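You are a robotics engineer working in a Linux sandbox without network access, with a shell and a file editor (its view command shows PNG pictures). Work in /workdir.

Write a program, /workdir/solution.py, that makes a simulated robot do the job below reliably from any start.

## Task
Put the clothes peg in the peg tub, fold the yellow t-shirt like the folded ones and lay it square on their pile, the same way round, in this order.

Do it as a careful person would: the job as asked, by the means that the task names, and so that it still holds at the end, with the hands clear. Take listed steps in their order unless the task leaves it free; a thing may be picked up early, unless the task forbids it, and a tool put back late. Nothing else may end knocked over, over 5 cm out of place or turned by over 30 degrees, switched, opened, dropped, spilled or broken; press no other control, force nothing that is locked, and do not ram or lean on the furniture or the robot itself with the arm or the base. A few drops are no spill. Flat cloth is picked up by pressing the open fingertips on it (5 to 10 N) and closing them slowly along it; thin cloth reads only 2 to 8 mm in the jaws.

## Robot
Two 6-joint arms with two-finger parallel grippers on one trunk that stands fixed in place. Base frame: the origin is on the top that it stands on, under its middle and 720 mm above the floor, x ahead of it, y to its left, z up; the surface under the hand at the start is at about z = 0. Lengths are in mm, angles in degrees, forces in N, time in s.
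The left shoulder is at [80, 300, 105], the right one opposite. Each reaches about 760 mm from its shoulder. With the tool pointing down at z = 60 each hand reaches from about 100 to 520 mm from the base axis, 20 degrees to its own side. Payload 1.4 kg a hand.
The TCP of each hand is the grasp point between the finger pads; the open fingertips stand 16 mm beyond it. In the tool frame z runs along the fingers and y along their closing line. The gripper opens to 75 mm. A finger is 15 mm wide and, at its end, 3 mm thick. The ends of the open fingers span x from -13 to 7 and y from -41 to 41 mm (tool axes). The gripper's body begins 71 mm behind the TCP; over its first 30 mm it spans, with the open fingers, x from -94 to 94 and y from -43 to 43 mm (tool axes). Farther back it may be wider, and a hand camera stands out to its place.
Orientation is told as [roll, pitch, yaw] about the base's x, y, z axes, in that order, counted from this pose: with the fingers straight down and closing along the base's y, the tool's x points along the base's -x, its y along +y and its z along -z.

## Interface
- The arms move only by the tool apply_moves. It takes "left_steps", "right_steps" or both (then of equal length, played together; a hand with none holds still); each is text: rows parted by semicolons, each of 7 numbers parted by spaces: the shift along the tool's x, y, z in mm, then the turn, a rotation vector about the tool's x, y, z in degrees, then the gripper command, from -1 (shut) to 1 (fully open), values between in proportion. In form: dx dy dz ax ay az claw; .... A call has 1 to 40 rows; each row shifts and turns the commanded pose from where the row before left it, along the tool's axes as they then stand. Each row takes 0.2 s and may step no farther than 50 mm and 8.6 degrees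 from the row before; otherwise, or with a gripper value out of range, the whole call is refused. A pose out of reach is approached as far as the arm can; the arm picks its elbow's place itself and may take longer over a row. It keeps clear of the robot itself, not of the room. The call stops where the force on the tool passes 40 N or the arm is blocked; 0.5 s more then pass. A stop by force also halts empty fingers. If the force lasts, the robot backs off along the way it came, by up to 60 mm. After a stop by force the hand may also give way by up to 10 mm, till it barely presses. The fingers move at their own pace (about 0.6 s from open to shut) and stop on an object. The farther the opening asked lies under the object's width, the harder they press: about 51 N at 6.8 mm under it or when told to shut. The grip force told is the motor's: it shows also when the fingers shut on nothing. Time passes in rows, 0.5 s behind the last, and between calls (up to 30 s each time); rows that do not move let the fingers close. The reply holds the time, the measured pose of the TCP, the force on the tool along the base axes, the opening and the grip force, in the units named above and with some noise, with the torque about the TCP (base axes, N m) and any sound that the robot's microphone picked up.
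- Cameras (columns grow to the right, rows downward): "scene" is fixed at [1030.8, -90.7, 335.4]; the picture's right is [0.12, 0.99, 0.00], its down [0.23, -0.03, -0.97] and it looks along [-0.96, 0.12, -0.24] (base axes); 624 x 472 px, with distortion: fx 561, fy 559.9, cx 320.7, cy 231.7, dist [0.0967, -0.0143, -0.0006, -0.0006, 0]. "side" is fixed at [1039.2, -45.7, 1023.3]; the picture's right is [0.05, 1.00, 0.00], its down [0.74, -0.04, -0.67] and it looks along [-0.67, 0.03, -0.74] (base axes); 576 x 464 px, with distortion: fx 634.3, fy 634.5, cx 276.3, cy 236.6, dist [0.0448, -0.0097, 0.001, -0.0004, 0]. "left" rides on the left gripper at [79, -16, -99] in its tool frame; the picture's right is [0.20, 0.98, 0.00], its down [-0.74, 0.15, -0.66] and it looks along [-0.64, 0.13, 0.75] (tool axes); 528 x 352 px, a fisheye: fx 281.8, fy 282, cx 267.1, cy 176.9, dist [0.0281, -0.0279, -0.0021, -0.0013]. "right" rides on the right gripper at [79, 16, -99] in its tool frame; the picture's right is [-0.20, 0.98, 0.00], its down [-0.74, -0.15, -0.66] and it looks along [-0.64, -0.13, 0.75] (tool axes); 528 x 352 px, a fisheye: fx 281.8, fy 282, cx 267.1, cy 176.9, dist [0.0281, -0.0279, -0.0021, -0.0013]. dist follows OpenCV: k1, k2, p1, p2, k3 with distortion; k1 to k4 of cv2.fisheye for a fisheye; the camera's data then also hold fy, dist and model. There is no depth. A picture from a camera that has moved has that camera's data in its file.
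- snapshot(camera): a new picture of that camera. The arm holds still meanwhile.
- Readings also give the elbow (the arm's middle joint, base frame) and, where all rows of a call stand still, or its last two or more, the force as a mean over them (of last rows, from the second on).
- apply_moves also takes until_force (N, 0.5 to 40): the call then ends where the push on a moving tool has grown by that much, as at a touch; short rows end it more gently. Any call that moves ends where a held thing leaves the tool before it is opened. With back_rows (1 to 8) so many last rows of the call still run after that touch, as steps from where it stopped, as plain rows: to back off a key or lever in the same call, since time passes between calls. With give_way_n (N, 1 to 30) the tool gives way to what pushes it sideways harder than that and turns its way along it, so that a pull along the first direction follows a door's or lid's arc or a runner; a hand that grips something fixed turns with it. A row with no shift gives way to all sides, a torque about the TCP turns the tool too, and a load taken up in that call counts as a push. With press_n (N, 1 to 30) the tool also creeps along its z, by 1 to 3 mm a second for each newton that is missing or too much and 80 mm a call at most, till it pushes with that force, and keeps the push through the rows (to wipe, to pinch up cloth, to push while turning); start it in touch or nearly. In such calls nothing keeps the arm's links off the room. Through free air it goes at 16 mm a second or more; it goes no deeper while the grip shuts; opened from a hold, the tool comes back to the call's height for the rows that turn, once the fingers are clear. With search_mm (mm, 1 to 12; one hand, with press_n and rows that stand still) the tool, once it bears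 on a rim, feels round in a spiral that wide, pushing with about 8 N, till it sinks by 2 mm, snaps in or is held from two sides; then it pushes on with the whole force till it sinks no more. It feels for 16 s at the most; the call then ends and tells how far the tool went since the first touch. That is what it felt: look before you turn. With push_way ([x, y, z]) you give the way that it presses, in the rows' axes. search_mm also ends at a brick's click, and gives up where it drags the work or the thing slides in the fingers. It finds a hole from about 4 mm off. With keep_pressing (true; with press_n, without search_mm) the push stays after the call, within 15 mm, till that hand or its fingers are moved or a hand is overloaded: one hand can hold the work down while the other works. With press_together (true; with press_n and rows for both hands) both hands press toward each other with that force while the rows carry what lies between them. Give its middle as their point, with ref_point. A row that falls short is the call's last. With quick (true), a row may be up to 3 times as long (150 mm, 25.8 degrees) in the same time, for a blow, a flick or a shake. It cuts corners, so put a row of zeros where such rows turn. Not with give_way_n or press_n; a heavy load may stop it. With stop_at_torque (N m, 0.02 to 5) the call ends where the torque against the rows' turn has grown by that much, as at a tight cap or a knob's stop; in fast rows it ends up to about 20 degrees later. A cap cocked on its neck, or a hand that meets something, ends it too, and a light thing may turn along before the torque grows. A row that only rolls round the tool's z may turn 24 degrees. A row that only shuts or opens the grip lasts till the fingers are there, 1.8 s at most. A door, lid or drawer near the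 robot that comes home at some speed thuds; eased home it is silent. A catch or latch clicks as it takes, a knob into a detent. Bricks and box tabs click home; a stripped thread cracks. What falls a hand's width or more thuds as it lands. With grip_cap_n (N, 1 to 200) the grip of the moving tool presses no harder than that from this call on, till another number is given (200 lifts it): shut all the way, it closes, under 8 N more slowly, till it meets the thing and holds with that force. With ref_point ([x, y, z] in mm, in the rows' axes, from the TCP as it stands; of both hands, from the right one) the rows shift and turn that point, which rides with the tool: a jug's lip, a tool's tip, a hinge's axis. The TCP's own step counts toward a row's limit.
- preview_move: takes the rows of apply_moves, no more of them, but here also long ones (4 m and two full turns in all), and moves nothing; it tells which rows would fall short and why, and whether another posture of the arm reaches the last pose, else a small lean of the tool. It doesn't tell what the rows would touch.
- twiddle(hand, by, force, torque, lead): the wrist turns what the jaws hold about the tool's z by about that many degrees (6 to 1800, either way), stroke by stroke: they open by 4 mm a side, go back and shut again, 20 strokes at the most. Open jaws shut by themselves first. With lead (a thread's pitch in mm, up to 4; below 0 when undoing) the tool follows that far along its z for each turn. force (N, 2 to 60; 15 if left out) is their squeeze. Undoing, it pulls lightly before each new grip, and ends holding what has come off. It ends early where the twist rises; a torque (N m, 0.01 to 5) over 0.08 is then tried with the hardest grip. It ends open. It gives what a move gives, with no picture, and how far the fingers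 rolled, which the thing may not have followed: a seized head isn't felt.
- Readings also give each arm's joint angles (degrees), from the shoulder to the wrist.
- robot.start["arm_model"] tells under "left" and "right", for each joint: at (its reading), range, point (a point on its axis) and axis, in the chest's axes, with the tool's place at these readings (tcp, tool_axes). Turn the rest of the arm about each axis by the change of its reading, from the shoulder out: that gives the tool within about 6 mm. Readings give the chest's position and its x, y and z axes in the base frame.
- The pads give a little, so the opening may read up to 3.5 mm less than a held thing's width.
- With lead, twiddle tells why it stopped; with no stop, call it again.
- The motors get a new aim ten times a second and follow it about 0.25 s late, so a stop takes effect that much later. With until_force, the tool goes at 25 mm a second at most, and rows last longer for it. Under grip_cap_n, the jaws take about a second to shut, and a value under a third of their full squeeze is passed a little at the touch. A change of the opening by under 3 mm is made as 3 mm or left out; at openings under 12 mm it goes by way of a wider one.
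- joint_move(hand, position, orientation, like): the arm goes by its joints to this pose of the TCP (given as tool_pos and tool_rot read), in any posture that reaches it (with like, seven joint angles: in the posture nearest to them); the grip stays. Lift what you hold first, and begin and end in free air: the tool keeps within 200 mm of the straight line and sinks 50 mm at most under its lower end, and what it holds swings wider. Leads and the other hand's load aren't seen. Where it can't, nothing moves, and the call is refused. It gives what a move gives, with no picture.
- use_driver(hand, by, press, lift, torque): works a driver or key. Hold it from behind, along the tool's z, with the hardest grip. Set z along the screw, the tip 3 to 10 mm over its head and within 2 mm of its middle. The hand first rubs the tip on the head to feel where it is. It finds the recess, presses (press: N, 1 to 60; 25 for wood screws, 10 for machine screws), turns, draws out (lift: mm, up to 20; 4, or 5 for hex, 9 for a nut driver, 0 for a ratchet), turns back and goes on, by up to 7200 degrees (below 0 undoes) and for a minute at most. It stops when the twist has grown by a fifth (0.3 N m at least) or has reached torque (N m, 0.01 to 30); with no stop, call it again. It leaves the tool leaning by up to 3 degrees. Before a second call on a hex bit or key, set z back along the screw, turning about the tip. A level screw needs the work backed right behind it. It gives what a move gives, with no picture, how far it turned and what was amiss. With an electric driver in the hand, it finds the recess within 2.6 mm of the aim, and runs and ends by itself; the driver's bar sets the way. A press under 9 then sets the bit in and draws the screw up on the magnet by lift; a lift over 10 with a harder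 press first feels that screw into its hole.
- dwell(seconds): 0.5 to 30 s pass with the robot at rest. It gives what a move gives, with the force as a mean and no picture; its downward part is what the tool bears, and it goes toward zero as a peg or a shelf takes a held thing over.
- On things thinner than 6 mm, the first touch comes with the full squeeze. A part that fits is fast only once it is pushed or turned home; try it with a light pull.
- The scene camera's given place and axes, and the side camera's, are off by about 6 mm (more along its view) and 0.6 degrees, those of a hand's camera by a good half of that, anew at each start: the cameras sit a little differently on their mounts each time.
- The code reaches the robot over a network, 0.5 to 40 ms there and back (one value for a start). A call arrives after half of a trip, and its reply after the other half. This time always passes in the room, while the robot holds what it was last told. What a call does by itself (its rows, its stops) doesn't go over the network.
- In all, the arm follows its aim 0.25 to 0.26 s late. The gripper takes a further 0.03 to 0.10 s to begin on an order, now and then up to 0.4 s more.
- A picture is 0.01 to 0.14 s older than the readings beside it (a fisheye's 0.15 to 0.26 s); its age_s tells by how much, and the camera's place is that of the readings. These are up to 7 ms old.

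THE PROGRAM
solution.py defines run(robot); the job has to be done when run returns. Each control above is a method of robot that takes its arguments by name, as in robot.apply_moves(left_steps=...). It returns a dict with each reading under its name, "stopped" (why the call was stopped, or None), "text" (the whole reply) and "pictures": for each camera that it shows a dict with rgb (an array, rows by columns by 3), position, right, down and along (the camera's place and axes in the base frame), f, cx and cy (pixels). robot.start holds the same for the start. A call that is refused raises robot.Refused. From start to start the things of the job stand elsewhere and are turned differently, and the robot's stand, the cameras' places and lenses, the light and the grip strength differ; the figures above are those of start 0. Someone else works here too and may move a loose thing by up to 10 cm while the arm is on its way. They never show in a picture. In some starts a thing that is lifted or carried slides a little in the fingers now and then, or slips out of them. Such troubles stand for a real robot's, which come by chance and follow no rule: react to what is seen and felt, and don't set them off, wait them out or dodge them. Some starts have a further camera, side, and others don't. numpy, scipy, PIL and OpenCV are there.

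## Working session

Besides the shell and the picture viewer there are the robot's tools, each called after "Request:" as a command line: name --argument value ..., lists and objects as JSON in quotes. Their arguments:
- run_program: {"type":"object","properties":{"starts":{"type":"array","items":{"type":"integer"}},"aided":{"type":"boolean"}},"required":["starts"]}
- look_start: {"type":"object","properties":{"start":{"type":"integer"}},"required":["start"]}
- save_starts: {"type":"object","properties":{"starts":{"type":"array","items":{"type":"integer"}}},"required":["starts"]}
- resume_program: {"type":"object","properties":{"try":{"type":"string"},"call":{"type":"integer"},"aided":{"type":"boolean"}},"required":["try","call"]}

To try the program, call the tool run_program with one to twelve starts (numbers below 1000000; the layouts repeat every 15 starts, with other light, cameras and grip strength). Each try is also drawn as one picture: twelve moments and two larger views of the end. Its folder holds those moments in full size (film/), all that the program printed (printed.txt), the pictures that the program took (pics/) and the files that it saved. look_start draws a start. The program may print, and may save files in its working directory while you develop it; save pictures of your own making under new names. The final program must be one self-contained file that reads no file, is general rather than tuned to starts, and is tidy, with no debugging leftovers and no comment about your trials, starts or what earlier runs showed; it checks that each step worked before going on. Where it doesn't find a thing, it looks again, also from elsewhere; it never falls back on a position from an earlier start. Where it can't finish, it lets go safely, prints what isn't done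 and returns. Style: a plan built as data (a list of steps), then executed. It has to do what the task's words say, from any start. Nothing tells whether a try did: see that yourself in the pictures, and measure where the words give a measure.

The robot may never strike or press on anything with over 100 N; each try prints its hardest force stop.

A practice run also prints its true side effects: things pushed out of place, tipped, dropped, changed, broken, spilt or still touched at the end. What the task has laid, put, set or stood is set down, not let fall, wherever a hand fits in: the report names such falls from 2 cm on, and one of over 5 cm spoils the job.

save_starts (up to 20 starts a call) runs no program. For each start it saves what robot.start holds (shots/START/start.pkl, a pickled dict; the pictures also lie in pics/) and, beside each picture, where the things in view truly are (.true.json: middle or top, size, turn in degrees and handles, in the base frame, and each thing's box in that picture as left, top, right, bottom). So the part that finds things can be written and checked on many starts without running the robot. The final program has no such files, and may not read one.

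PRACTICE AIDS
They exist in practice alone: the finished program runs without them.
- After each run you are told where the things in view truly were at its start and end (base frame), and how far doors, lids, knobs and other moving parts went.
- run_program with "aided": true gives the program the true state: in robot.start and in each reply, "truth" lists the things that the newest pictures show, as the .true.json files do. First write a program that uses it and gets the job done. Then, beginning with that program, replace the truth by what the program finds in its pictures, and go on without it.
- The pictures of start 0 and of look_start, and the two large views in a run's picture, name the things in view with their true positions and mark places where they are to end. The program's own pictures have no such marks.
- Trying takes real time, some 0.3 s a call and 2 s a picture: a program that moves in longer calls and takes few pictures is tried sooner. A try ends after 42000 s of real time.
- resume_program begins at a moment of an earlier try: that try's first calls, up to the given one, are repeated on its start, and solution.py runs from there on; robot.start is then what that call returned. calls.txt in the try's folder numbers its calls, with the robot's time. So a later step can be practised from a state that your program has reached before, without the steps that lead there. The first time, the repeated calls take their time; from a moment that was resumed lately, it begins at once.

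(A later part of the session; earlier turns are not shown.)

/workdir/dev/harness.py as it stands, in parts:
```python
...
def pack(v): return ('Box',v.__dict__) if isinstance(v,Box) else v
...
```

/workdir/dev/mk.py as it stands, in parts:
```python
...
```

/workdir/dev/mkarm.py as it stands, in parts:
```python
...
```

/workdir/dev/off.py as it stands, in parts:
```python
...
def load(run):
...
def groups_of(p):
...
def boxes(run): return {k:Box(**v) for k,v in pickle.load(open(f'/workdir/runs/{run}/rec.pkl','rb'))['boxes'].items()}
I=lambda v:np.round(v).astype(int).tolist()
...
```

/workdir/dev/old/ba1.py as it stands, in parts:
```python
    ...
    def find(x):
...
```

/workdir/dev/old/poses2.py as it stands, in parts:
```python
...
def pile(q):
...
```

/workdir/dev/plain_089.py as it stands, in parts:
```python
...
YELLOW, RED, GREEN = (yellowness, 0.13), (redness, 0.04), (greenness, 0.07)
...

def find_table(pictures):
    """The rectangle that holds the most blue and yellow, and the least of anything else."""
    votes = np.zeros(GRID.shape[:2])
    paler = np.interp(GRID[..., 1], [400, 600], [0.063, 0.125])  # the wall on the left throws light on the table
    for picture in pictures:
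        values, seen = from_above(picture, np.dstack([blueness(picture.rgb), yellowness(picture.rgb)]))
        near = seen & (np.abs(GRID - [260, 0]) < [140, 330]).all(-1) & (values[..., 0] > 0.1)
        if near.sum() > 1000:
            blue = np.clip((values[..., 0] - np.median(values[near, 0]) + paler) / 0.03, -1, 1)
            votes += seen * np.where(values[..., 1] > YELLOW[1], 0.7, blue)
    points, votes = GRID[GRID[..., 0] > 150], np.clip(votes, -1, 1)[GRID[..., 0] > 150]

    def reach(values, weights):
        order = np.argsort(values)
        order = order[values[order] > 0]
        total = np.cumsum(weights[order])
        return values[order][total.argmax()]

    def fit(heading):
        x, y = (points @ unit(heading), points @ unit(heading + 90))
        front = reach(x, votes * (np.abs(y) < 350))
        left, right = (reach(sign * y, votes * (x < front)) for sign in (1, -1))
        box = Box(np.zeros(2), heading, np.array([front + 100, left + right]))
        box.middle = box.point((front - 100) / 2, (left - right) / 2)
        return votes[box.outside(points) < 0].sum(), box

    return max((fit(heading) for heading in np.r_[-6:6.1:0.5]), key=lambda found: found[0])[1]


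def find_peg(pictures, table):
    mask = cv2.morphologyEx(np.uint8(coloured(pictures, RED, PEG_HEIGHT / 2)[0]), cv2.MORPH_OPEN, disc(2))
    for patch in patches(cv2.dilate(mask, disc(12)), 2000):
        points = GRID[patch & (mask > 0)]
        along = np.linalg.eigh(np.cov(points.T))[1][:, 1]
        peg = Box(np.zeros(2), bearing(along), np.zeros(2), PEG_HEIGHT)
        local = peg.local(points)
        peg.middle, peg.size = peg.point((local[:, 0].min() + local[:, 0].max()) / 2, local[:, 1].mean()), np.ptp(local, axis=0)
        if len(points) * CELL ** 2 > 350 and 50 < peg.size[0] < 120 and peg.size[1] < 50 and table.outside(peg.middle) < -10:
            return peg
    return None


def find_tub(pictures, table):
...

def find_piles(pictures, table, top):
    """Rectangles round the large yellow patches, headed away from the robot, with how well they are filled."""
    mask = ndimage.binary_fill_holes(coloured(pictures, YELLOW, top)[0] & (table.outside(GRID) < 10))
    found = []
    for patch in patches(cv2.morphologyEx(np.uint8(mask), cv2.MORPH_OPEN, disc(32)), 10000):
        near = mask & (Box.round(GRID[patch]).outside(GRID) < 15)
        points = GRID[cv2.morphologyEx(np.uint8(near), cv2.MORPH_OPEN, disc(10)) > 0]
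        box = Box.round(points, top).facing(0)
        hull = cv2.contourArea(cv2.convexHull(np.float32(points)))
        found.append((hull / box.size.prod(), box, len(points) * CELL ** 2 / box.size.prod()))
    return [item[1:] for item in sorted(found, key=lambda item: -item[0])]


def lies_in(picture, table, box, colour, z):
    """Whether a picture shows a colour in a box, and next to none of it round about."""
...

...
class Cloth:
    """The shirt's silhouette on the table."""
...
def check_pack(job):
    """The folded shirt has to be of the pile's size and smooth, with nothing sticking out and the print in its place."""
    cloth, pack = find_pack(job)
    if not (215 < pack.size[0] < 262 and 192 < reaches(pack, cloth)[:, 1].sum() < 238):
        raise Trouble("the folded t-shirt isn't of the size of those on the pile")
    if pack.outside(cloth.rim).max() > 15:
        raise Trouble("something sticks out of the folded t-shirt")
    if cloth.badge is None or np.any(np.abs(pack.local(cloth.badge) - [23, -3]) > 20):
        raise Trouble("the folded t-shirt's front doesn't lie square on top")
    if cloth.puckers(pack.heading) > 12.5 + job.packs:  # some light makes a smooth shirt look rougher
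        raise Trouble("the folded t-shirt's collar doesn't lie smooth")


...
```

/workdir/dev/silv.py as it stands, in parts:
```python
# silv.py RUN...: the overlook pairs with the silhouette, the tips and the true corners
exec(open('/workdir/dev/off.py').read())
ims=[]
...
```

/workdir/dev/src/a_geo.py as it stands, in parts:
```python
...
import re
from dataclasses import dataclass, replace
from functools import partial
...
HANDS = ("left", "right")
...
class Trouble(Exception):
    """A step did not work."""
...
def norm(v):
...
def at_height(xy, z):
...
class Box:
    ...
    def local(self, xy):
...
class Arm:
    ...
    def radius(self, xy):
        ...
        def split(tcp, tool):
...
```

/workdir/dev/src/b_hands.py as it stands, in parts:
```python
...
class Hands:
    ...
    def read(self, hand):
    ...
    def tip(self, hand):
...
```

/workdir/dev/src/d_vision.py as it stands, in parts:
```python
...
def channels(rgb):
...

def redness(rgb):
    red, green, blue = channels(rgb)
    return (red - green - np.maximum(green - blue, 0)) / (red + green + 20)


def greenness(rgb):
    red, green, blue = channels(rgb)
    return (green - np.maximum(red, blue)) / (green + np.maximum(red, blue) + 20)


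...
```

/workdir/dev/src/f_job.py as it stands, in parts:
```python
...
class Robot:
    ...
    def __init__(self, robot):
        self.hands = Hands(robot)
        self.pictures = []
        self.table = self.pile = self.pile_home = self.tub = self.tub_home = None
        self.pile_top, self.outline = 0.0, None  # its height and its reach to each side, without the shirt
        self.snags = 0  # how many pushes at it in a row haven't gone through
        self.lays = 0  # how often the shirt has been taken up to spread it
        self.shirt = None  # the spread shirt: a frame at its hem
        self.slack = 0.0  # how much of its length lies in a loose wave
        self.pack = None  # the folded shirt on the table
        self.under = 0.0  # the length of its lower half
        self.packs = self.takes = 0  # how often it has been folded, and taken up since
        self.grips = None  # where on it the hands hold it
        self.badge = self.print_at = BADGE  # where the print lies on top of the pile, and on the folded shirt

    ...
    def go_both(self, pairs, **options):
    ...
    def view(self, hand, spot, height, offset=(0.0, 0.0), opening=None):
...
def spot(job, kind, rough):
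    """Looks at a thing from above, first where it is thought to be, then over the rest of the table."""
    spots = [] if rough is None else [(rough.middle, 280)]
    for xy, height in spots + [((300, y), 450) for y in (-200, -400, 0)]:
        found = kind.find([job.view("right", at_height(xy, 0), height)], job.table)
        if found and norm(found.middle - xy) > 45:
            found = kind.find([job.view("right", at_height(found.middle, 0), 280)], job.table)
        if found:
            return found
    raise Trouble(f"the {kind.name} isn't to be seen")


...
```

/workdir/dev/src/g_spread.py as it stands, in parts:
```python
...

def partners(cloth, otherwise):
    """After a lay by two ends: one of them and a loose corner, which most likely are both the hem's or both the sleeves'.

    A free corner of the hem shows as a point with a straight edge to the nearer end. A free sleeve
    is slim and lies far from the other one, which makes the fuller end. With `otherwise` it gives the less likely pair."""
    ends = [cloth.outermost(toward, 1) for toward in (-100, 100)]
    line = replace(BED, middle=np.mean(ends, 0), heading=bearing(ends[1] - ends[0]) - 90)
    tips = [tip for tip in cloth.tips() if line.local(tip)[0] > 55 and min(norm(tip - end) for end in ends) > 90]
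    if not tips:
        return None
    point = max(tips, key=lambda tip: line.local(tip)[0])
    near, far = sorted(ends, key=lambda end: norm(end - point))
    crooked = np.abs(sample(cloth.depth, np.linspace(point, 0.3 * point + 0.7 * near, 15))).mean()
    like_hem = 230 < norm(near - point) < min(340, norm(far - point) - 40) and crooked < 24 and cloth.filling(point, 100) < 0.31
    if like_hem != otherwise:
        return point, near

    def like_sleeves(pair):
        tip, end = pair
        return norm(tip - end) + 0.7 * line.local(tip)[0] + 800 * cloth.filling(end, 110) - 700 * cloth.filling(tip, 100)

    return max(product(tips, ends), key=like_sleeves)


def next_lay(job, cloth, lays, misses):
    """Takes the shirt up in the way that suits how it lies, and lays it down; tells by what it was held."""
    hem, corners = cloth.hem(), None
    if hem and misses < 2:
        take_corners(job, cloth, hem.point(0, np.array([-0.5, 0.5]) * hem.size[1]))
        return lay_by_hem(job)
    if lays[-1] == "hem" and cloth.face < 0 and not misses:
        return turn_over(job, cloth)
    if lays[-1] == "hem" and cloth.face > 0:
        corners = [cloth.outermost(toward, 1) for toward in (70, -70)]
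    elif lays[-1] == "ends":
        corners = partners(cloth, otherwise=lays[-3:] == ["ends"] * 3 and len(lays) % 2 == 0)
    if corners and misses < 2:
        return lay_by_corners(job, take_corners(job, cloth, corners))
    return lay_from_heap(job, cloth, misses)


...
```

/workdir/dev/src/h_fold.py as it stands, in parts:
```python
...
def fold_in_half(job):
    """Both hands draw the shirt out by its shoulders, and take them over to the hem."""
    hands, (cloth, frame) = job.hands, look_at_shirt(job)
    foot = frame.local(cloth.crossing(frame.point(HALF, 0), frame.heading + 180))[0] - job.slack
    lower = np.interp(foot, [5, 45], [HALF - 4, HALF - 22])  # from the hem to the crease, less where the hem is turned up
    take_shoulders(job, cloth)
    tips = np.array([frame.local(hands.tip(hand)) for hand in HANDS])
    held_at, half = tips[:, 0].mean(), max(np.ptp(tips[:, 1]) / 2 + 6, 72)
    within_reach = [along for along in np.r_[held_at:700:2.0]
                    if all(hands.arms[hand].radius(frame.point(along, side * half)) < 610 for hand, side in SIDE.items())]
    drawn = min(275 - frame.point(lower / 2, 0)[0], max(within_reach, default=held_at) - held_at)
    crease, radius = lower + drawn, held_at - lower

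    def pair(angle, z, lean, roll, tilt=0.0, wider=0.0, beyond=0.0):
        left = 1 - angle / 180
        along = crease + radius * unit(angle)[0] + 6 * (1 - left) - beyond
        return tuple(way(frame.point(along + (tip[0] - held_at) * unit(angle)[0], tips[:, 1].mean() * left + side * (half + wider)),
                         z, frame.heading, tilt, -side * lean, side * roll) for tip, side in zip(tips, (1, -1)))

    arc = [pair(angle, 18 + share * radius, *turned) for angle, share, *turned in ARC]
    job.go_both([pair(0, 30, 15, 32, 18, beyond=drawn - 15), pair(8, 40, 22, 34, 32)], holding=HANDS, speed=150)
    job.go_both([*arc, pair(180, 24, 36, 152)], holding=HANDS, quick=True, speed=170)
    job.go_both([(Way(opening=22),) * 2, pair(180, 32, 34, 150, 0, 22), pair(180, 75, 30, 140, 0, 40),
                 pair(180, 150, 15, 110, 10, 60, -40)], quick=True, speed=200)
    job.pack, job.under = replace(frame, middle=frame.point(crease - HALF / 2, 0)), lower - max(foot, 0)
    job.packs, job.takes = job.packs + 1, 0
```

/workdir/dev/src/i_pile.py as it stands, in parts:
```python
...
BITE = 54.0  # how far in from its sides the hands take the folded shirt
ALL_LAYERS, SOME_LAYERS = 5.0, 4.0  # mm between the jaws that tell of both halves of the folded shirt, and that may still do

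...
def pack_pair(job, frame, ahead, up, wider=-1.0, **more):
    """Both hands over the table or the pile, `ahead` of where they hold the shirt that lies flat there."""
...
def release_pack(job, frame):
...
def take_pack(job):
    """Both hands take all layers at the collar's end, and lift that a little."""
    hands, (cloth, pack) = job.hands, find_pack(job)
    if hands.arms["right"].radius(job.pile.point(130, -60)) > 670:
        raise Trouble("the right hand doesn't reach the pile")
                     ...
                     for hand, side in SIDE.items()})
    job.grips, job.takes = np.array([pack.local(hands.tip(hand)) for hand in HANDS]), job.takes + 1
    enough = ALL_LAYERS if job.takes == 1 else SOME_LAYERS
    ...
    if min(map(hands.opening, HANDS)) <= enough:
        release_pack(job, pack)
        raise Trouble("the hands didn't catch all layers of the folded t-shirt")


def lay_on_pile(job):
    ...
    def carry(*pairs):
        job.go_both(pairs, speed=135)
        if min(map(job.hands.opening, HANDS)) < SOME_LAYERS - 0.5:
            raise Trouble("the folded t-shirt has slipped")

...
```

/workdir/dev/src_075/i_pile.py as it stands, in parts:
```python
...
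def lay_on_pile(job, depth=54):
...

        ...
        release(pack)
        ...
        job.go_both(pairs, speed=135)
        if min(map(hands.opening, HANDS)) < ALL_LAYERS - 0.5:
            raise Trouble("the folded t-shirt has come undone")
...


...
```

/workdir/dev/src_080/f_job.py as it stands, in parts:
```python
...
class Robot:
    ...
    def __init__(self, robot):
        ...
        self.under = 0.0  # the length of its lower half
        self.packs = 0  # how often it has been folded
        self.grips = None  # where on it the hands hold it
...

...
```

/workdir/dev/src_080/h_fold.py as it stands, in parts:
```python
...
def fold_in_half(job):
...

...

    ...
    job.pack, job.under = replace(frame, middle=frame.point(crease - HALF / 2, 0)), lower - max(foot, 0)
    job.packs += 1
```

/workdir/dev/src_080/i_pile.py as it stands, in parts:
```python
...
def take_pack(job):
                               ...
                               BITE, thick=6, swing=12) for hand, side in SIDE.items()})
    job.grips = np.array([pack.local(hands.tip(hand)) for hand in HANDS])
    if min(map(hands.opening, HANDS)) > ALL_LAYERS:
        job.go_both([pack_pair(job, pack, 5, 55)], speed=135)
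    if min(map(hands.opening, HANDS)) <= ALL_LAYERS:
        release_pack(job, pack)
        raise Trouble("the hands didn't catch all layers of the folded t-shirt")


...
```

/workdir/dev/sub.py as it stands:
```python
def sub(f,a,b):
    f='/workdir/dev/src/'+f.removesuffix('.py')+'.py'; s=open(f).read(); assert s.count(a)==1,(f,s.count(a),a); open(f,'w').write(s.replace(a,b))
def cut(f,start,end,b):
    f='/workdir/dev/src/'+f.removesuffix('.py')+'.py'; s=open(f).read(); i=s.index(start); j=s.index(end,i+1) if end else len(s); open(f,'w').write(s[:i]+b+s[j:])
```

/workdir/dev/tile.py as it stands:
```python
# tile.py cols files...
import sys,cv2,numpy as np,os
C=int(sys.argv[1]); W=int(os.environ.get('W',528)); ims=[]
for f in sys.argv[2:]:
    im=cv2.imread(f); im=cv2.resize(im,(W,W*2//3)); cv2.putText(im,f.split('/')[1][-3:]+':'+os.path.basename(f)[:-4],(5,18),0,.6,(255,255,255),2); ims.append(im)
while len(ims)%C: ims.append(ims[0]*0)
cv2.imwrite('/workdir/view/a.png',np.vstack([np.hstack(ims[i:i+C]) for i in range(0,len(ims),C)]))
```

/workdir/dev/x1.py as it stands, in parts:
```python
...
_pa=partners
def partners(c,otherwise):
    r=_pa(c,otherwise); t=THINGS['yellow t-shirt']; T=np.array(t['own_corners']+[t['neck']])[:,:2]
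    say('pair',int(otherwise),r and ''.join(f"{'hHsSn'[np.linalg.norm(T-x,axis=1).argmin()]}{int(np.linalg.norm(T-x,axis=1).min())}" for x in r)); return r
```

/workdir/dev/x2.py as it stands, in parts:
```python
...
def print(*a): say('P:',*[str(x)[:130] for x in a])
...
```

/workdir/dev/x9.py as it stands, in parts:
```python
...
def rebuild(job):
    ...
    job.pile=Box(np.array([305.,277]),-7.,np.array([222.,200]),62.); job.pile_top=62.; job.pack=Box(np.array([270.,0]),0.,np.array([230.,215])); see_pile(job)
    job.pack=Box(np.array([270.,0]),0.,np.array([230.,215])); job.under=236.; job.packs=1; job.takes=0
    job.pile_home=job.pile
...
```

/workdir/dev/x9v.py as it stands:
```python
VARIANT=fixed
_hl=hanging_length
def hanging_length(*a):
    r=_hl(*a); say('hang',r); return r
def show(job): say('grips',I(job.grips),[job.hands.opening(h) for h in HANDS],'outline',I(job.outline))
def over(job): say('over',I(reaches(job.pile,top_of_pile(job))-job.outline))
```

View /workdir/view/b.png

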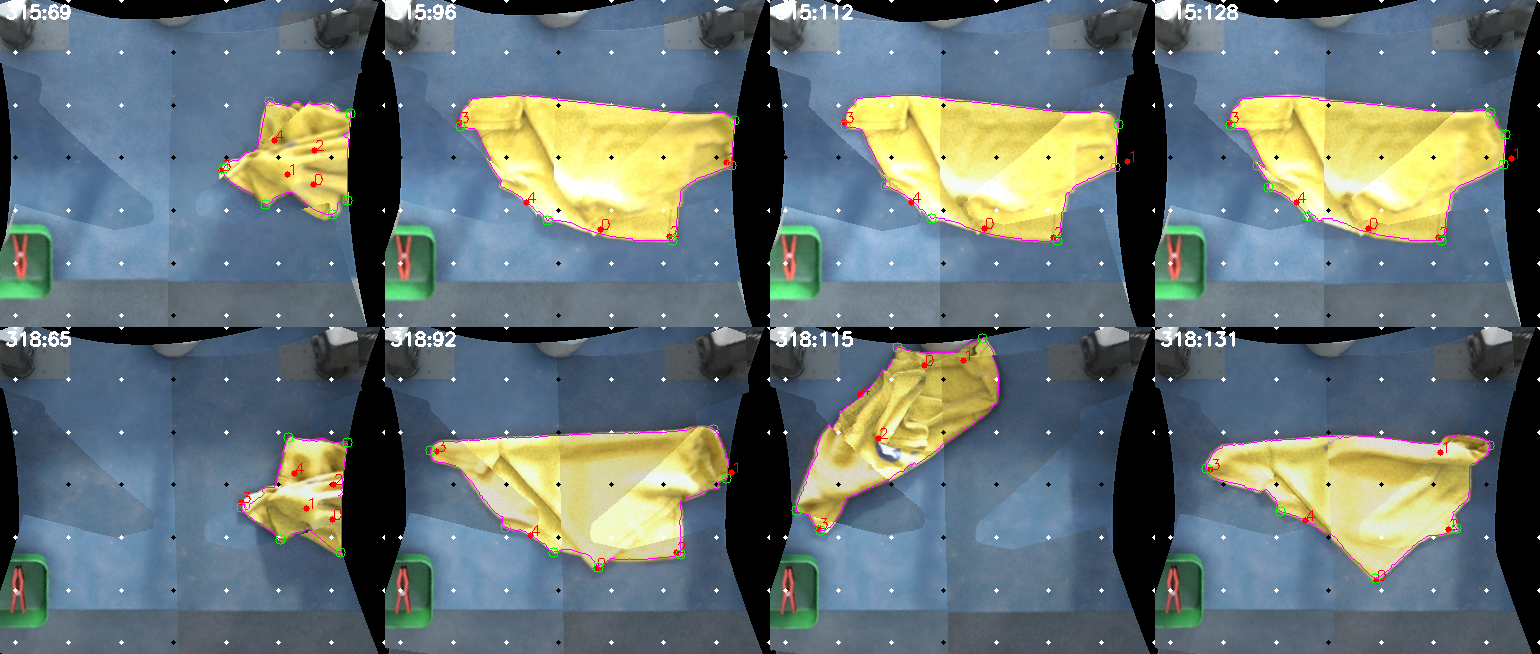

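```bash
cd /workdir && head -24 dev/src/a_geo.py && python3 - <<'E'
exec(open('/workdir/dev/sub.py').read())
cut('d_vision','def redness','def greenness','''def redness(rgb):
    """A faint red counts only beside a strong one."""
    red, green, blue = channels(rgb)
    tint = (red - green - np.maximum(green - blue, 0)) / (red + green + 20)
    return tint * (ndimage.maximum_filter(tint, 41) > 0.14)


''')
cut('f_job','''        found = kind.find([job.view("right", at_height(xy, 0), height)]''','''    raise Trouble(f"the {kind.name} isn't to be seen")''','''        with suppress(Trouble):
            found = kind.find([job.view("right", at_height(xy, 0), height)], job.table)
            if found and norm(found.middle - xy) > 45:
                found = kind.find([job.view("right", at_height(found.middle, 0), 280)], job.table)
            if found:
                return found
''')
sub('a_geo','from dataclasses import','from contextlib import suppress\nfrom dataclasses import')
E
cat > dev/nipstat.py <<'E'
import re,glob,numpy as np,collections
R=[]
for f in sorted(glob.glob('/workdir/runs/*/log.txt')):
    run=f.split('/')[3]
    if run<'041': continue
    prev={}
    for l in open(f):
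        if not l.startswith('['): continue
        name=l.split('] ')[1].split()[0]
        for h,x,y,z,t,op in re.findall(r'\|([lr]) \[(-?\d+),(-?\d+),(-?\d+)\]\S* h-?\d+ t(\d+) lv\S+ F\S+ op([\d.]+)',l):
            x,y,z,t,op=map(float,(x,y,z,t,op)); r=np.hypot(x-60,y-(300 if h=='l' else -300))
            if name=='nip' and op<14: R.append((r,t,op>1.0,z,run))
R=np.array([r[:4] for r in R])
for a,b in zip([0,200,300,400,500,540,570,600,620,640,660],[200,300,400,500,540,570,600,620,640,660,800]):
    m=(R[:,0]>=a)&(R[:,0]<b); print(a,b,m.sum(),'ok %.2f'%R[m,2].mean() if m.any() else '', 'tilt %.0f'%R[m,1].mean() if m.any() else '')
for a in range(0,70,10):
    m=(R[:,1]>=a)&(R[:,1]<a+10); print('tilt',a,m.sum(),'ok %.2f'%R[m,2].mean() if m.any() else '')
E
python3 dev/nipstat.py; cat dev/seq.py | cut -c1-200
```

```text
"""Put the clothes peg in its tub, then fold the yellow t-shirt and lay it on the pile."""
import re
from dataclasses import dataclass, replace
from functools import partial
from itertools import permutations, product

import cv2
import numpy as np
from scipy import ndimage, optimize
from scipy.spatial.transform import Rotation

HANDS = ("left", "right")
DOWN = np.diag([-1.0, 1.0, -1.0])  # tool axes with the fingers down, closing along y
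TIP = np.array([-3.0, 0.0, 16.0])  # middle of the fingertips in the tool frame
OPEN, SHUT = 75.0, 11.0
BEHIND = -70.0  # the elbows stay ahead of this
MARGIN = 3.0  # degrees that the joints keep from their limits


class Trouble(Exception):
    """A step did not work."""


# ---------------------------------------------------------------- geometry
# seq.py run : side crops of a resumed try, then the low view and the top view in the slab's frame
import sys; __name__='m'; exec(open('/workdir/dev/top.py').read())
run=glob.glob(f'/workdir/runs/{sys.argv[1]}*')[0]; ims=[]
cam=os.environ.get('CAM','side'); fs=[f for f in sorted(glob.glob(f'{run}/pics/*_{cam}.png')) if not f.endswith(f'000_{cam}.png')]
for f in fs[-int(os.environ.get('N',10)):]:
    im=cv2.imread(f); H,W=im.shape[:2]; ims.append(cv2.resize(im[int(H*.05):int(H*.8),int(W*.38):],(280,270),interpolation=cv2.INTER_AREA))
P=load(os.path.basename(run))
ims+=[cv2.resize(P[-1].rgb[:,:360,::-1],(280,270),interpolation=cv2.INTER_AREA),cv2.resize(topview(os.path.basename(run)),(280,270),interpolation=cv2.INTER_AREA)]
while len(ims)%5: ims.append(ims[0]*0)
cv2.imwrite('/workdir/view/a.png',np.vstack([np.hstack(ims[i:i+5]) for i in range(0,len(ims),5)]))Traceback (most recent call last):
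  File "/workdir/dev/nipstat.py", line 9, in <module>
    name=l.split('] ')[1].split()[0]
         ~~~~~~~~~~~~~^^^
IndexError: list index out of range
```

```bash
cd /workdir && sed -i "s/if not l.startswith('\['): continue/if not re.match(r'\\\\[\\\\d+ \\\\d+s ',l): continue/" dev/nipstat.py && python3 dev/nipstat.py; grep -n "def within_reach" -A26 dev/src/a_geo.py; for r in runs/0{55,57,58,59,60,70,75,80}_*/log.txt; do echo -n "$(echo $r | cut -d/ -f2 | sed s/_start/:/) "; grep -E '^(fit|pair|span|P: The t-shirt)' $r | sed -E 's/^fit (\S+) face (\S+) hem None/|\1\2/; s/^fit (\S+) face (\S+) hem .*/|\1\2*/; s/^pair //; s/^span //; s/P: The t-shirt is taken up anew: /X:/' | cut -c1-22 | tr '\n' ' ' | cut -c1-330; echo; done
```

```text
0 200 273 ok 0.77 tilt 10
200 300 702 ok 0.88 tilt 6
300 400 837 ok 0.94 tilt 4
400 500 648 ok 0.99 tilt 13
500 540 72 ok 0.93 tilt 26
540 570 19 ok 0.89 tilt 39
570 600 5 ok 0.80 tilt 51
600 620 2 ok 0.50 tilt 54
620 640 2 ok 0.00 tilt 56
640 660 7 ok 0.29 tilt 56
660 800 0  
tilt 0 1767 ok 0.91
tilt 10 534 ok 0.96
tilt 20 188 ok 0.89
tilt 30 39 ok 0.87
tilt 40 10 ok 0.90
tilt 50 29 ok 0.55
tilt 60 0 
271:    def within_reach(self, tcp, tool):
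272-        """The pose, rolled, leaned and if need be shifted outward or inward no more than the joints ask for."""
273-        roll = self.inverse(tcp, tool)[0][5]
274-        tool = tool @ turn_z(self.roll_sign * (np.clip(roll, *(self.range[5] + [MARGIN + 1, -MARGIN - 1])) - roll))
275-        if self.inverse(tcp, tool)[1] > MARGIN:
276-            return tcp, tool
277-        outward = at_height(unit(self.azimuth(tcp)), 0)
278-        leans = np.r_[-60:61:2.0]
279-        tools = Rotation.from_rotvec(np.radians(leans)[:, None] * np.cross(outward, [0, 0, 1])).as_matrix() @ tool
280-        for shifts in np.zeros(1), np.r_[-150:250:5.0]:
281-            places = tcp + shifts[:, None, None] * outward
282-            margins = self.inverse(places, np.broadcast_to(tools, (len(shifts), *tools.shape)))[1]
283-            cost = np.abs(leans) + 5 * np.abs(shifts)[:, None] + 1000 * np.maximum(MARGIN - margins, 0)
284-            if margins.max() > MARGIN:
285-                break
286-        shift, lean = np.unravel_index(cost.argmin(), cost.shape)
287-        return places[shift, 0], tools[lean]
288-
289-    def blend(self, start, end, share):
290-        """A pose part of the way along a straight line, turned as the wrist can follow."""
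291-        def split(tcp, tool):
292-            local = turn_z(-self.azimuth(tcp)) @ tool
293-            axis = np.cross([0, 0, -1], local[:, 2])
294-            swing = axis * np.arctan2(norm(axis), -local[2, 2]) / (norm(axis) + 1e-12)
295-            rest = Rotation.from_rotvec(-swing).as_matrix() @ local @ DOWN
296-            return np.r_[swing, bearing(rest[:, 0])]
297-        tcp = start[0] + (end[0] - start[0]) * share
055:165 
055:166 
055:167 
055:168 
055:169 
055:170 
055:172 
055:174 
055:175 
055:177 
055:178 
055:179 
057:15 
057:17 
057:18 
057:19 
057:24 
057:25 
057:28 
058:15 
058:17 
058:18 
058:19 
058:22 
058:23 
058:24 
058:25 
058:28 
059:15 
059:18 
059:19 
059:22 
059:23 
059:24 
059:25 
059:28 
060:18 
060:19 
060:20 
060:22 
060:25 
060:28 
070:180 |None1 529 |ends-1* 325 

070:181 |None1 527 |ends1 536 |ends1* 292 

070:182 |None1 531 |ends1 531 |ends1* 335 

070:183 |None1 558 |ends1 527 |ends1* 341 

070:184 |None1 520 |ends1 356 341 

070:185 |None1 529 |ends-1* 317 

070:187 |None1 562 |ends-1* 311 |hem1 489 |ends1* 304 |hem1 473 |ends1* 307 |hem1 520 |ends1* 294 |hem1 485 |ends1* 303 |hem1 511 |ends1* 305 |hem1 469 |ends1* 297 |hem1 483 |ends1* 315 |hem1* 292 |hem-1* 327 |hem1 412 546 |ends1 430 496 |ends1* 

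070:190 |None1 508 |ends1* 323 |None-1 317 484 |ends-1 449 594 |ends1 445 554 |ends1 418 520 |ends1 393 555 |ends-1* 397 418 524 |ends1 487 |ends1 457 535 |ends1* 449 489 |ends1* 

070:191 |None1 519 |ends-1* 321 

070:192 |None1 530 |ends-1* 306 

070:193 |None1 525 |ends1* 325 |None1 438 560 |ends1 497 |ends1* 310 

070:194 |None1 542 |ends-1* 303 

075:195 |None1 525 |ends-1* 319 |None-1 415 508 |ends-1 450 543 |ends1 478 |ends1 282 523 |ends-1 364 345 |hem1 508 |ends1* 321 

075:196 |None1 540 |ends1* 342 |None-1 350 461 |ends1* 290 |hem1 549 |ends1* 323 |None-1 429 437 |ends1* 306 |hem1 438 571 |ends1 405 410 |ends1 583 |ends-1 489 |ends1 593 |ends1 504 |ends1 

075:199 |None1 532 |ends-1* 333 

075:201 |None1 541 |ends-1* 335 

075:202 |None1 547 |ends-1* 323 

075:203 |None1 515 |ends-1* 333 

075:204 |None1 523 |ends1 434 579 |ends1 427 537 |ends1* 451 484 |ends1 517 |ends1 524 |ends1 516 |ends1 517 |ends1 507 |ends1* 393 470 |ends-1 491 |ends-1* 325 |hem-1 566 |ends1 504 |ends1* 303 |hem-1 491 |ends1 519 |ends-1* 317 |hem-1 563 |ends1 528 |ends1* 346 |hem-1 564 |ends1 

075:205 |None1 538 |ends-1* 360 359 550 |ends-1* 408 425 497 |ends1 401 527 |ends-1* 349 |hem-1 509 |ends-1 503 |ends1 328 324 |hem-1 X:the right hand holds |hem-1 361 489 |ends1 522 |ends1 536 |ends1 535 |ends1 574 |ends1* 415 432 413 |ends1 585 |ends1 449 527 |ends1 435 487 |ends1 

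075:206 |None1 507 |ends-1* 307 |hem1 471 |ends1* 310 |hem1 448 594 |ends1 404 550 |ends1* 338 

075:209 |None1 554 |ends-1* 319 |None-1 X:the right hand caugh |None-1 316 494 |ends1 471 |ends1* 327 |None-1 X:the right hand caugh |None-1 X:the right hand caugh |None-1 384 586 |ends-1* 471 489 |ends1* 333 |hem1 455 572 |ends1 514 |ends1* 340 |None-1 

075:217 |None1 514 |ends-1 X:the left hand caught |ends-1 486 |ends-1 285 372 |ends1 342 343 |hem1 465 |ends1* 297 |None-1 426 531 |ends1 490 |ends1* 333 |hem1 494 |ends1* 312 

075:220 |None1 575 |ends1 531 |ends-1 492 |ends-1* 322 |None-1 X:the t-shirt isn't to |None1 X:the right hand caugh |None1 514 |ends1 526 |ends1 549 |ends1 X:the left hand caught |ends1 X:the left hand caught |ends1 531 |ends1 566 |ends1 518 |ends-1 542 |ends-1* 501 545 |ends1 561 |ends1 

080:250 |None1 531 |ends-1* 341 |None-1 X:the right hand caugh |None-1 X:a move was cut short |None1 340 505 |ends-1 

080:256 |None1 544 |ends-1* 322 |None-1 393 562 |ends1 0 s7S3 542 |ends1* 330 |None-1 

080:260 |None1 544 |ends-1* 324 

080:262 |None1 542 |ends-1* 336 |None-1 392 501 |ends1 0 s21S26 513 |ends1* 340 

080:265 |None1 515 |ends1 0 h22H40 368 548 |ends-1 0 H16h24 357 344 |None-1 402 483 |ends1 0 s8S15 538 |ends1* 

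080:267 |None1 524 |ends-1* 316 

080:269 |None1 539 |ends1* 338 |None-1 355 491 |ends1 0 h1S37 451 593 |ends1* 

080:271 |None1 549 |ends-1* 321 

080:277 |None1 555 |ends1* 324 |None-1 389 501 |ends1 0 s18S38 522 |ends1* 333 

080:280 |None1 553 |ends1 0 s19S16 529 |ends1* 341 |None-1 X:the right hand caugh |None-1 X:the t-shirt isn't to |None1 395 549 |ends1* 

080:284 |None1 548 |ends1* 324 

080:295 |None1 551 |ends-1* 326 
```

```bash
cd /workdir && python3 - <<'E'
exec(open('/workdir/dev/sub.py').read())
sub('g_spread','def partners(cloth, otherwise):','''def in_reach(job, corners):
    """Whether the left hand can nip the left one of two corners, and the right hand the right one."""
    return all(job.hands.arms[hand].radius(xy) < 595 for hand, xy in zip(HANDS, sorted(corners, key=lambda xy: -xy[1])))


def partners(job, cloth, otherwise):''')
sub('g_spread','    if like_hem != otherwise:','    if like_hem != otherwise and in_reach(job, (point, near)):')
sub('g_spread','    return max(product(tips, ends), key=like_sleeves)','    return max(filter(partial(in_reach, job), product(tips, ends)), key=like_sleeves, default=None)')
sub('g_spread','partners(cloth, otherwise=','partners(job, cloth, otherwise=')
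s=open('dev/x1.py').read().replace('def partners(c,otherwise):\n    r=_pa(c,otherwise)','def partners(job,c,otherwise):\n    r=_pa(job,c,otherwise)'); open('dev/x1.py','w').write(s)
E
```

```text
(no output)
```

View /workdir/runs/089_start321/film.png

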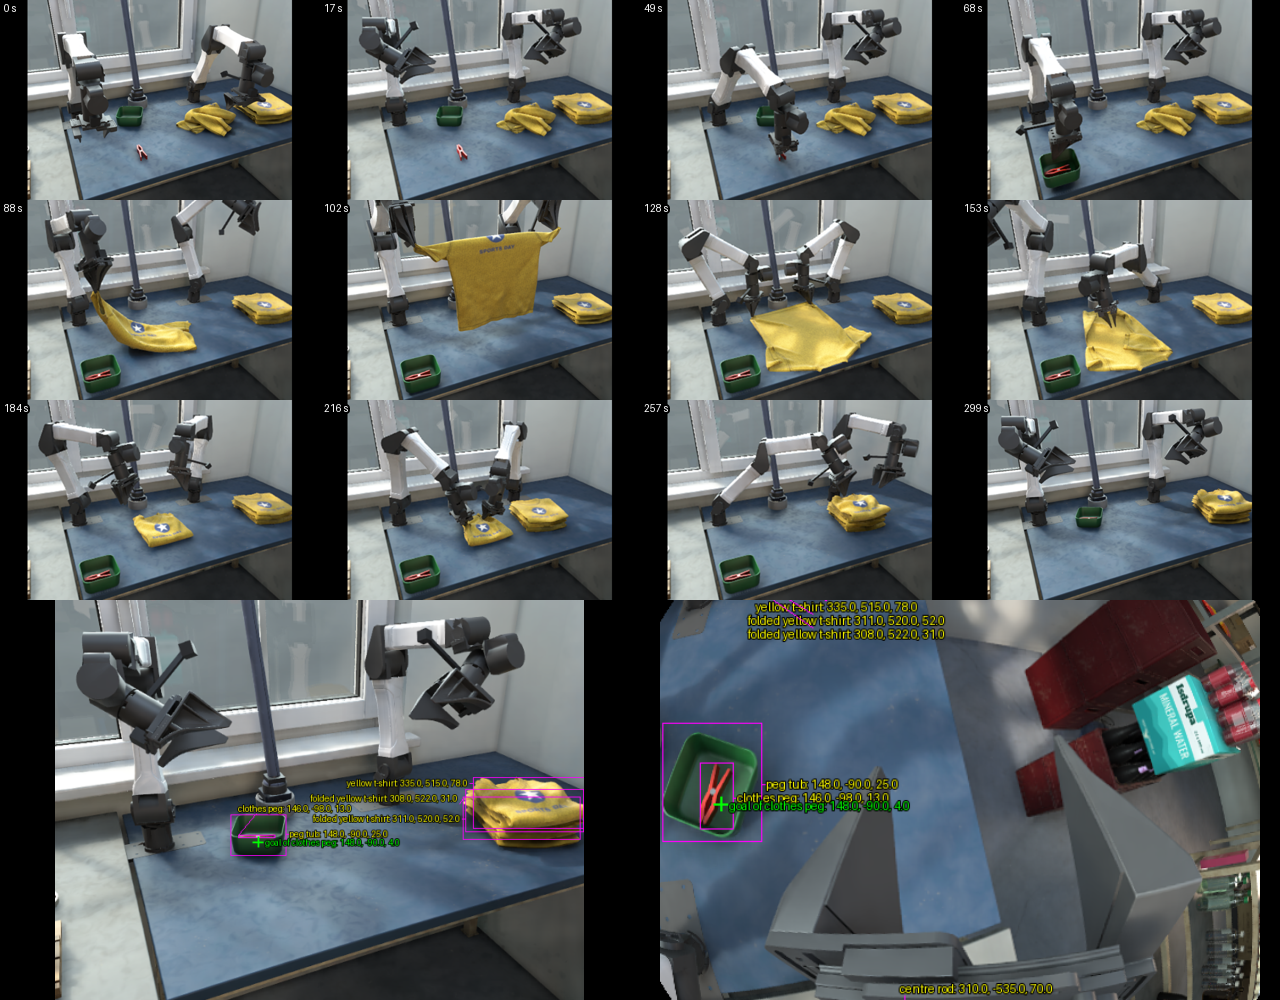

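```bash
cd /workdir && awk '$2>180 && $2<262 {printf "%s:%s%s ", $1, int($2), ($4=="snapshot"?"S":"")}' runs/089_start321/calls.txt; python3 - <<'E'
exec(open('/workdir/dev/sub.py').read())
cut('i_pile','''    job.grips, job.takes = ''','''        release_pack(job, pack)''','''    job.grips = np.array([pack.local(hands.tip(hand)) for hand in HANDS])
    if min(map(hands.opening, HANDS)) > ALL_LAYERS:
        job.go_both([pack_pair(job, pack, 5, 55)], speed=135)
    if min(map(hands.opening, HANDS)) <= ALL_LAYERS:
''')
sub('i_pile','''ALL_LAYERS, SOME_LAYERS = 5.0, 4.0  # mm between the jaws that tell of both halves of the folded shirt, and that may still do''','''ALL_LAYERS = 4.0  # mm between the jaws that both halves of the folded shirt take at least''')
sub('i_pile','SOME_LAYERS - 0.5','ALL_LAYERS - 0.5')
sub('h_fold','job.packs, job.takes = job.packs + 1, 0','job.packs += 1')
sub('f_job','self.packs = self.takes = 0  # how often it has been folded, and taken up since','self.packs = 0  # how often it has been folded')
E
```

```text
142:181 143:183 144:185 145:187 146:187S 147:187 148:189 149:189S 150:192 151:193 152:194 153:200 154:201 155:202 156:205 157:205S 158:206 159:207 160:207S 161:210 162:212 163:212 164:213 165:216 166:217 167:218 168:220 169:221 170:223 171:224 172:226 173:226S 174:227 175:229 176:229S 177:230 178:231 179:231S 180:234 181:236 182:236 183:237 184:240 185:241 186:244 187:244S 188:247 189:249 190:250 191:253 192:254 193:255 194:256 195:258 196:259 197:260 
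```

Request:
save_starts --starts '[321]'

```text
shots/321: start.pkl, pics/000_scene.true.json, pics/000_right.true.json, pics/000_left.true.json, pics/000_side.true.json
```

```bash
cd /workdir && python3 dev/mkarm.py 321 && sed -i 's/; job.takes=0//' dev/x9.py && cat >> dev/x9v.py <<'E'
def low(job): job.view('right',at_height(job.pile.middle,job.pile.top),110,(60,-300),opening=0)
E
python3 dev/mk.py xarm.py,x2.py,x9.py,x9v.py "rebuild peek take_pack show lay_on_pile pat_smooth checked over low"
```

```text
(no output)
```

Request:
resume_program --try "089_start321" --call 157 --aided true

```text
start 321: the program ran to its end; ended at 280 s after 63 calls; force stops 0; side effects: st pile was pushed out of place; picture: runs/092_start321/film.png
truly, at the start (base frame, mm): clothes peg middle [397.0, -127.0, 9.0], turned 177.0 degrees; tub top [140.0, -86.0, 4.0], turned 65.0 degrees; yellow t-shirt middle [302.0, 233.0, 26.0], its own corners (two of the hem, then the upper outer ends) [[361.0, 239.0, 6.0], [322.0, 202.0, 2.0], [302.0, 268.0, 1.0], [260.0, 93.0, 7.0]], the middle of its top edge [252.0, 208.0, 2.0], 20% lying open; price sign middle [363.0, -535.0, 48.0], turned 90.0 degrees; coin plate middle [415.0, -535.0, 38.0], turned 90.0 degrees; folded yellow t-shirt middle [315.0, 529.0, 52.0], turned 81.0 degrees; folded yellow t-shirt middle [311.0, 531.0, 31.0], turned 82.0 degrees; parts block middle [383.0, -535.0, 24.0], turned 90.0 degrees; centre rod middle [310.0, -535.0, 70.0], turned 90.0 degrees; chute plate middle [475.0, -535.0, 35.0], turned 90.0 degrees; folded yellow t-shirt middle [317.0, 538.0, 10.0], turned 80.0 degrees; dosing wheel middle [213.0, -535.0, 21.0], turned 90.0 degrees; peg tub middle [140.0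, -86.0, 25.0], turned 65.0 degrees; coin box middle [392.0, -661.0, 51.0], turned 105.0 degrees; domed lid middle [248.0, -665.0, 24.0], turned 90.0 degrees
truly, at the end (base frame, mm): clothes peg middle [476.0, -303.0, 13.0], turned -91.0 degrees; tub top [475.0, -295.0, 4.0], turned 90.0 degrees; yellow t-shirt middle [300.0, 289.0, 78.0], its own corners (two of the hem, then the upper outer ends) [[211.0, 269.0, 69.0], [224.0, 319.0, 68.0], [272.0, 255.0, 98.0], [342.0, 295.0, 67.0]], the middle of its top edge [195.0, 306.0, 68.0], 25% lying open; folded yellow t-shirt middle [285.0, 295.0, 52.0], turned 80.0 degrees; folded yellow t-shirt middle [280.0, 297.0, 31.0], turned 82.0 degrees; folded yellow t-shirt middle [285.0, 302.0, 10.0], turned 79.0 degrees
truly, parts that move: window handle turns from 0 (shut) to 90 (open) degrees: 0 at the start, 0 to 0 on the way, 0 at the end
```

```bash
cd /workdir && cat dev/src/*.py > solution.py; grep -v '^\[' runs/092_start321/log.txt | cut -c1-300; grep -E 'nip|take_pack|carry' runs/092_start321/log.txt | grep '^\[' | tail -5 | cut -c1-220; python3 dev/tile.py 3 $(ls runs/092_start321/pics/*.png | tail -6)
```

```text
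== rebuild
TOP rim [-134,-87] [98,120] out 23 rect [-17,15] -5 [219,197] badge [4,7] puck 12.1
SEEN [289,294] -12 true [285,302]-11 [280,297]-8 [285,295]-10
== peek
pack [267,6] 2 [236,192] out [-29,5] badge [38,-6] under 236 own [[-74,-42],[-69,13],[-5,-43],[35,27]] top 42.0 wide 198 puck 9.2 neck [-95,-8]
== take_pack
== show
grips [[-65,48],[-59,-45]] [5.7, 7.6] outline [[114,107],[115,102]]
== lay_on_pile
hang 122.0
== pat_smooth
== checked
ONPILE rim [-119,-101] [121,97] out 10 rect [4,-2] 0 [228,192] badge [37,-11] puck 11.7 was [38,-6] |true [[-112,-66],[116,-95],[116,93],[-122,53]] neck [-91,-5] top 107.0 slab [-4,0] 2
== over
TOP rim [-119,-102] [120,95] out 9 rect [3,-3] 0 [227,192] badge [36,-12] puck 12.1
over [[5,-5],[6,-6]]
== low
[39 824s 250+2.6] nip |l [199,50,1]e[-2,-2,2] h2 t17 lv-17 F[-1,4,12] op6.0 |r [207,-43,6]e[4,5,7] h1 t18 lv18 F[-1,-2,13] op7.8
[40 854s 251+1.2] take_pack |l [198,47,54]e[-6,-2,-1] h-1 t20 lv-19 F[1,1,-3] op5.7 |r [210,-41,54]e[-2,1,-1] h4 t20 lv19 F[-2,-2,-4] op7.6
[41 916s 254+2.7] carry |l [320,49,283]e[-4,-3,1] h-3 t33 lv-13 F[-4,5,-9] op5.7 |r [330,-37,283]e[-3,1,1] h6 t33 lv13 F[-7,-5,-9] op7.6
[43 980s 257+3.2] carry |l [423,308,282]e[-2,-5,-1] h-16 t35 lv-4 F[-1,-1,-2] op5.7 |r [411,218,278]e[-3,-5,-5] h5 t64 lv46 F[-4,-8,-6] op7.3
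[44 1050s 260+2.8] carry |l [251,352,112]e[2,1,-2] h-14 t20 lv-19 F[3,1,2] op5.6 |r [235,260,118]e[0,2,4] h-8 t31 lv29 F[3,6,1] op7.3
```

View /workdir/view/a.png

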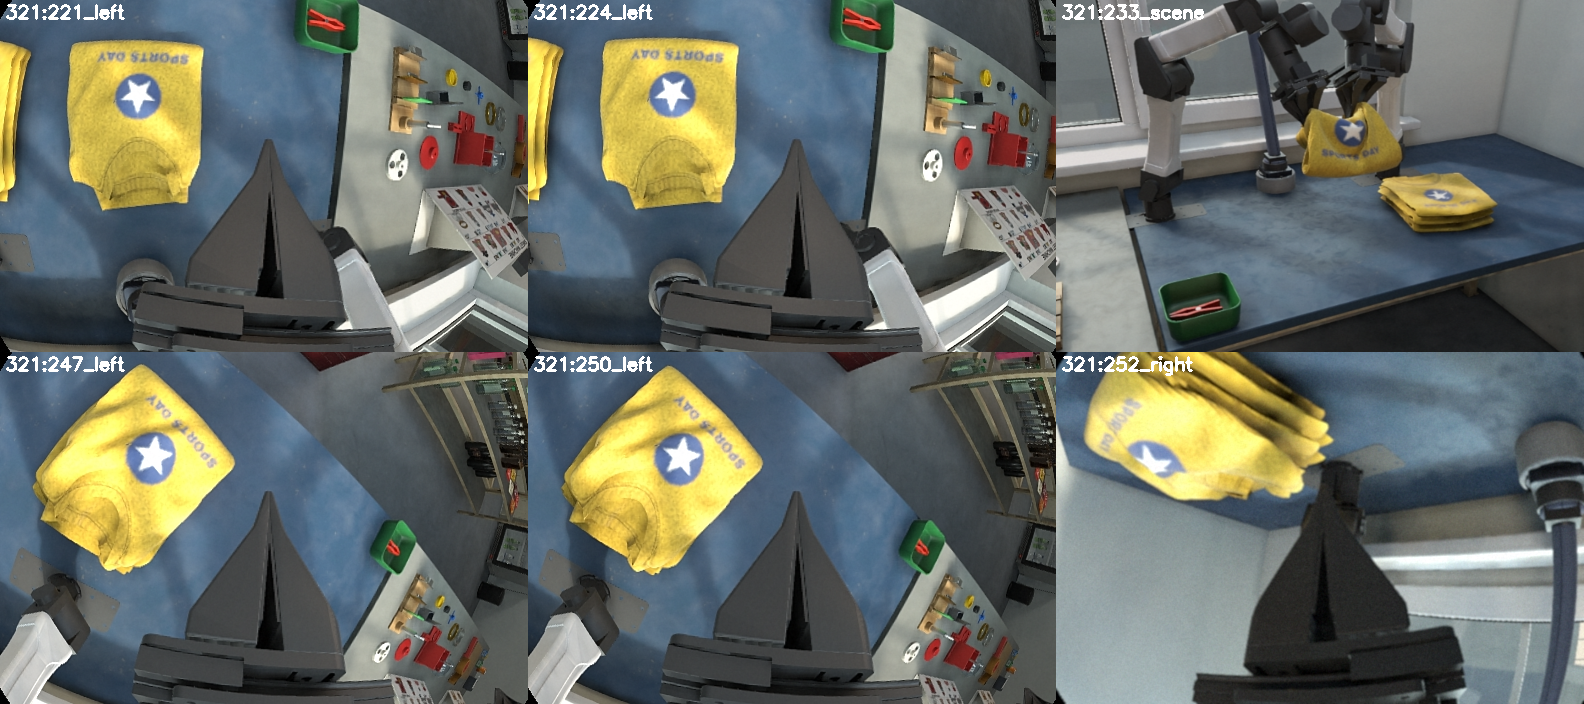

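```bash
cd /workdir && python3 - <<'E'
exec(open('/workdir/dev/sub.py').read())
sub('i_pile','192 < reaches','201 < reaches')
E
cat > /tmp/t.py <<'E'
exec(open('/workdir/dev/off.py').read())
O={}; exec(open('/workdir/dev/plain_089.py').read(),O); N=globals(); n=0
def same(a,b,tol=4): return (a is None)==(b is None) and (a is None or (norm(a.middle-b.middle)<tol and np.abs(np.sort(a.size)-np.sort(b.size)).max()<2*tol))
for f in sorted(glob.glob('/workdir/runs/*/rec.pkl'))[int(sys.argv[1])::2]:
    run=f.split('/')[3]
    if run<'039': continue
    try: P=load(run); B=boxes(run); tb=B['table']
    except Exception: continue
    if len(P)<18 or P[0].call>4: continue
    o=[]; n+=1
    for name,fn in dict(table=lambda M:M['find_table'](P[:16]),peg=lambda M:M['find_peg'](P[:16],tb),pile=lambda M:(M['find_piles'](P[:16],tb,40.)+[[None]])[0][0],pile2=lambda M:(M['find_piles'](P[16:18],tb,62.)+[[None]])[0][0]).items():
        a,b=fn(O),fn(N)
        if not same(a,b): o.append(f'{name} {a and (I(a.middle),I(a.size))} -> {b and (I(b.middle),I(b.size))}')
    for p in P[16:32]:
        if p.hand!='right': continue
        a,b=O['find_peg']([p],tb),find_peg([p],tb)
        if not same(a,b,2): o.append(f'peg@{p.call} {a and I(a.middle)}->{b and I(b.middle)}')
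        tub=find_tub([p],tb)
        for box in ([replace(tub,size=tub.size-20)] if tub else [])+([b] if b else []):
            x,y=O['lies_in'](p,tb,box,O['RED'],8.5),lies_in(p,tb,box,RED,8.5)
            if x!=y: o.append(f'in@{p.call} {x}->{y}')
    for g in groups_of(P)[9:]:
        if [p.hand for p in g]!=['left','right'] or 'pile' not in B: continue
        try: a=O['Cloth'](g,tb,B['pile'])
        except Exception: continue
        b=Cloth(g,tb,B['pile'])
        if a.face!=b.face: o.append(f'face@{g[0].call} {a.face}->{b.face}')
    if o: print(run,*o)
print('runs',n)
E
(python3 /tmp/t.py 0 >/tmp/o0 2>&1 & python3 /tmp/t.py 1 >/tmp/o1 2>&1; wait); cat /tmp/o0 /tmp/o1 | cut -c1-260
```

```text
Still running in the background as job /tmp/bash_jobs.1000/eb3beae4ce4a (pid 5947).
```

```bash
cat /tmp/bash_jobs.1000/eb3beae4ce4a/stdout /tmp/bash_jobs.1000/eb3beae4ce4a/stderr
```

```text
043_start110 peg@35 [377, -60]->[374, -60]
049_start163 peg@37 [416, -228]->None peg@52 [358, -65]->None peg@53 [359, -65]->None
runs 56
039_start48 pile ([202, 522], [236, 212]) -> ([320, 269], [184, 169])
048_start137 peg@61 [480, -301]->None
048_start141 peg@35 [398, -129]->None
048_start144 peg@35 [425, -79]->[419, -79]
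049_start157 face@91 1->-1
090_start320 peg ([59, 308], [63, 48]) -> ([385, -62], [84, 16])
runs 58
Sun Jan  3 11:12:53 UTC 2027
```

```bash
cd /workdir && cat > /tmp/t.py <<'E'
exec(open('/workdir/dev/off.py').read())
O={}; exec(open('/workdir/dev/plain_089.py').read(),O)
ims=[]
for run,c in ('049_start163',35),('049_start163',37),('049_start163',52),('048_start137',61),('048_start141',35),('048_start144',35):
    P={p.call:p for p in load(run)}; p=P.get(c) or P[c-1]; a=O['redness'](p.rgb); b=redness(p.rgb)
    im=p.rgb[...,::-1].copy(); cv2.drawContours(im,cv2.findContours(np.uint8(a>.04),0,1)[0],-1,(255,255,0),1); cv2.drawContours(im,cv2.findContours(np.uint8(b>.04),0,1)[0],-1,(0,255,0),1); ims.append(im); print(run,c,I(p.position))
cv2.imwrite('/workdir/view/a.png',np.vstack([np.hstack(ims[:3]),np.hstack(ims[3:])]))
E
python3 /tmp/t.py
```

```text
049_start163 35 [328, -67, 290]
049_start163 37 [398, -239, 288]
049_start163 52 [336, -67, 279]
048_start137 61 [474, -297, 276]
048_start141 35 [380, -124, 276]
048_start144 35 [441, -80, 272]
```

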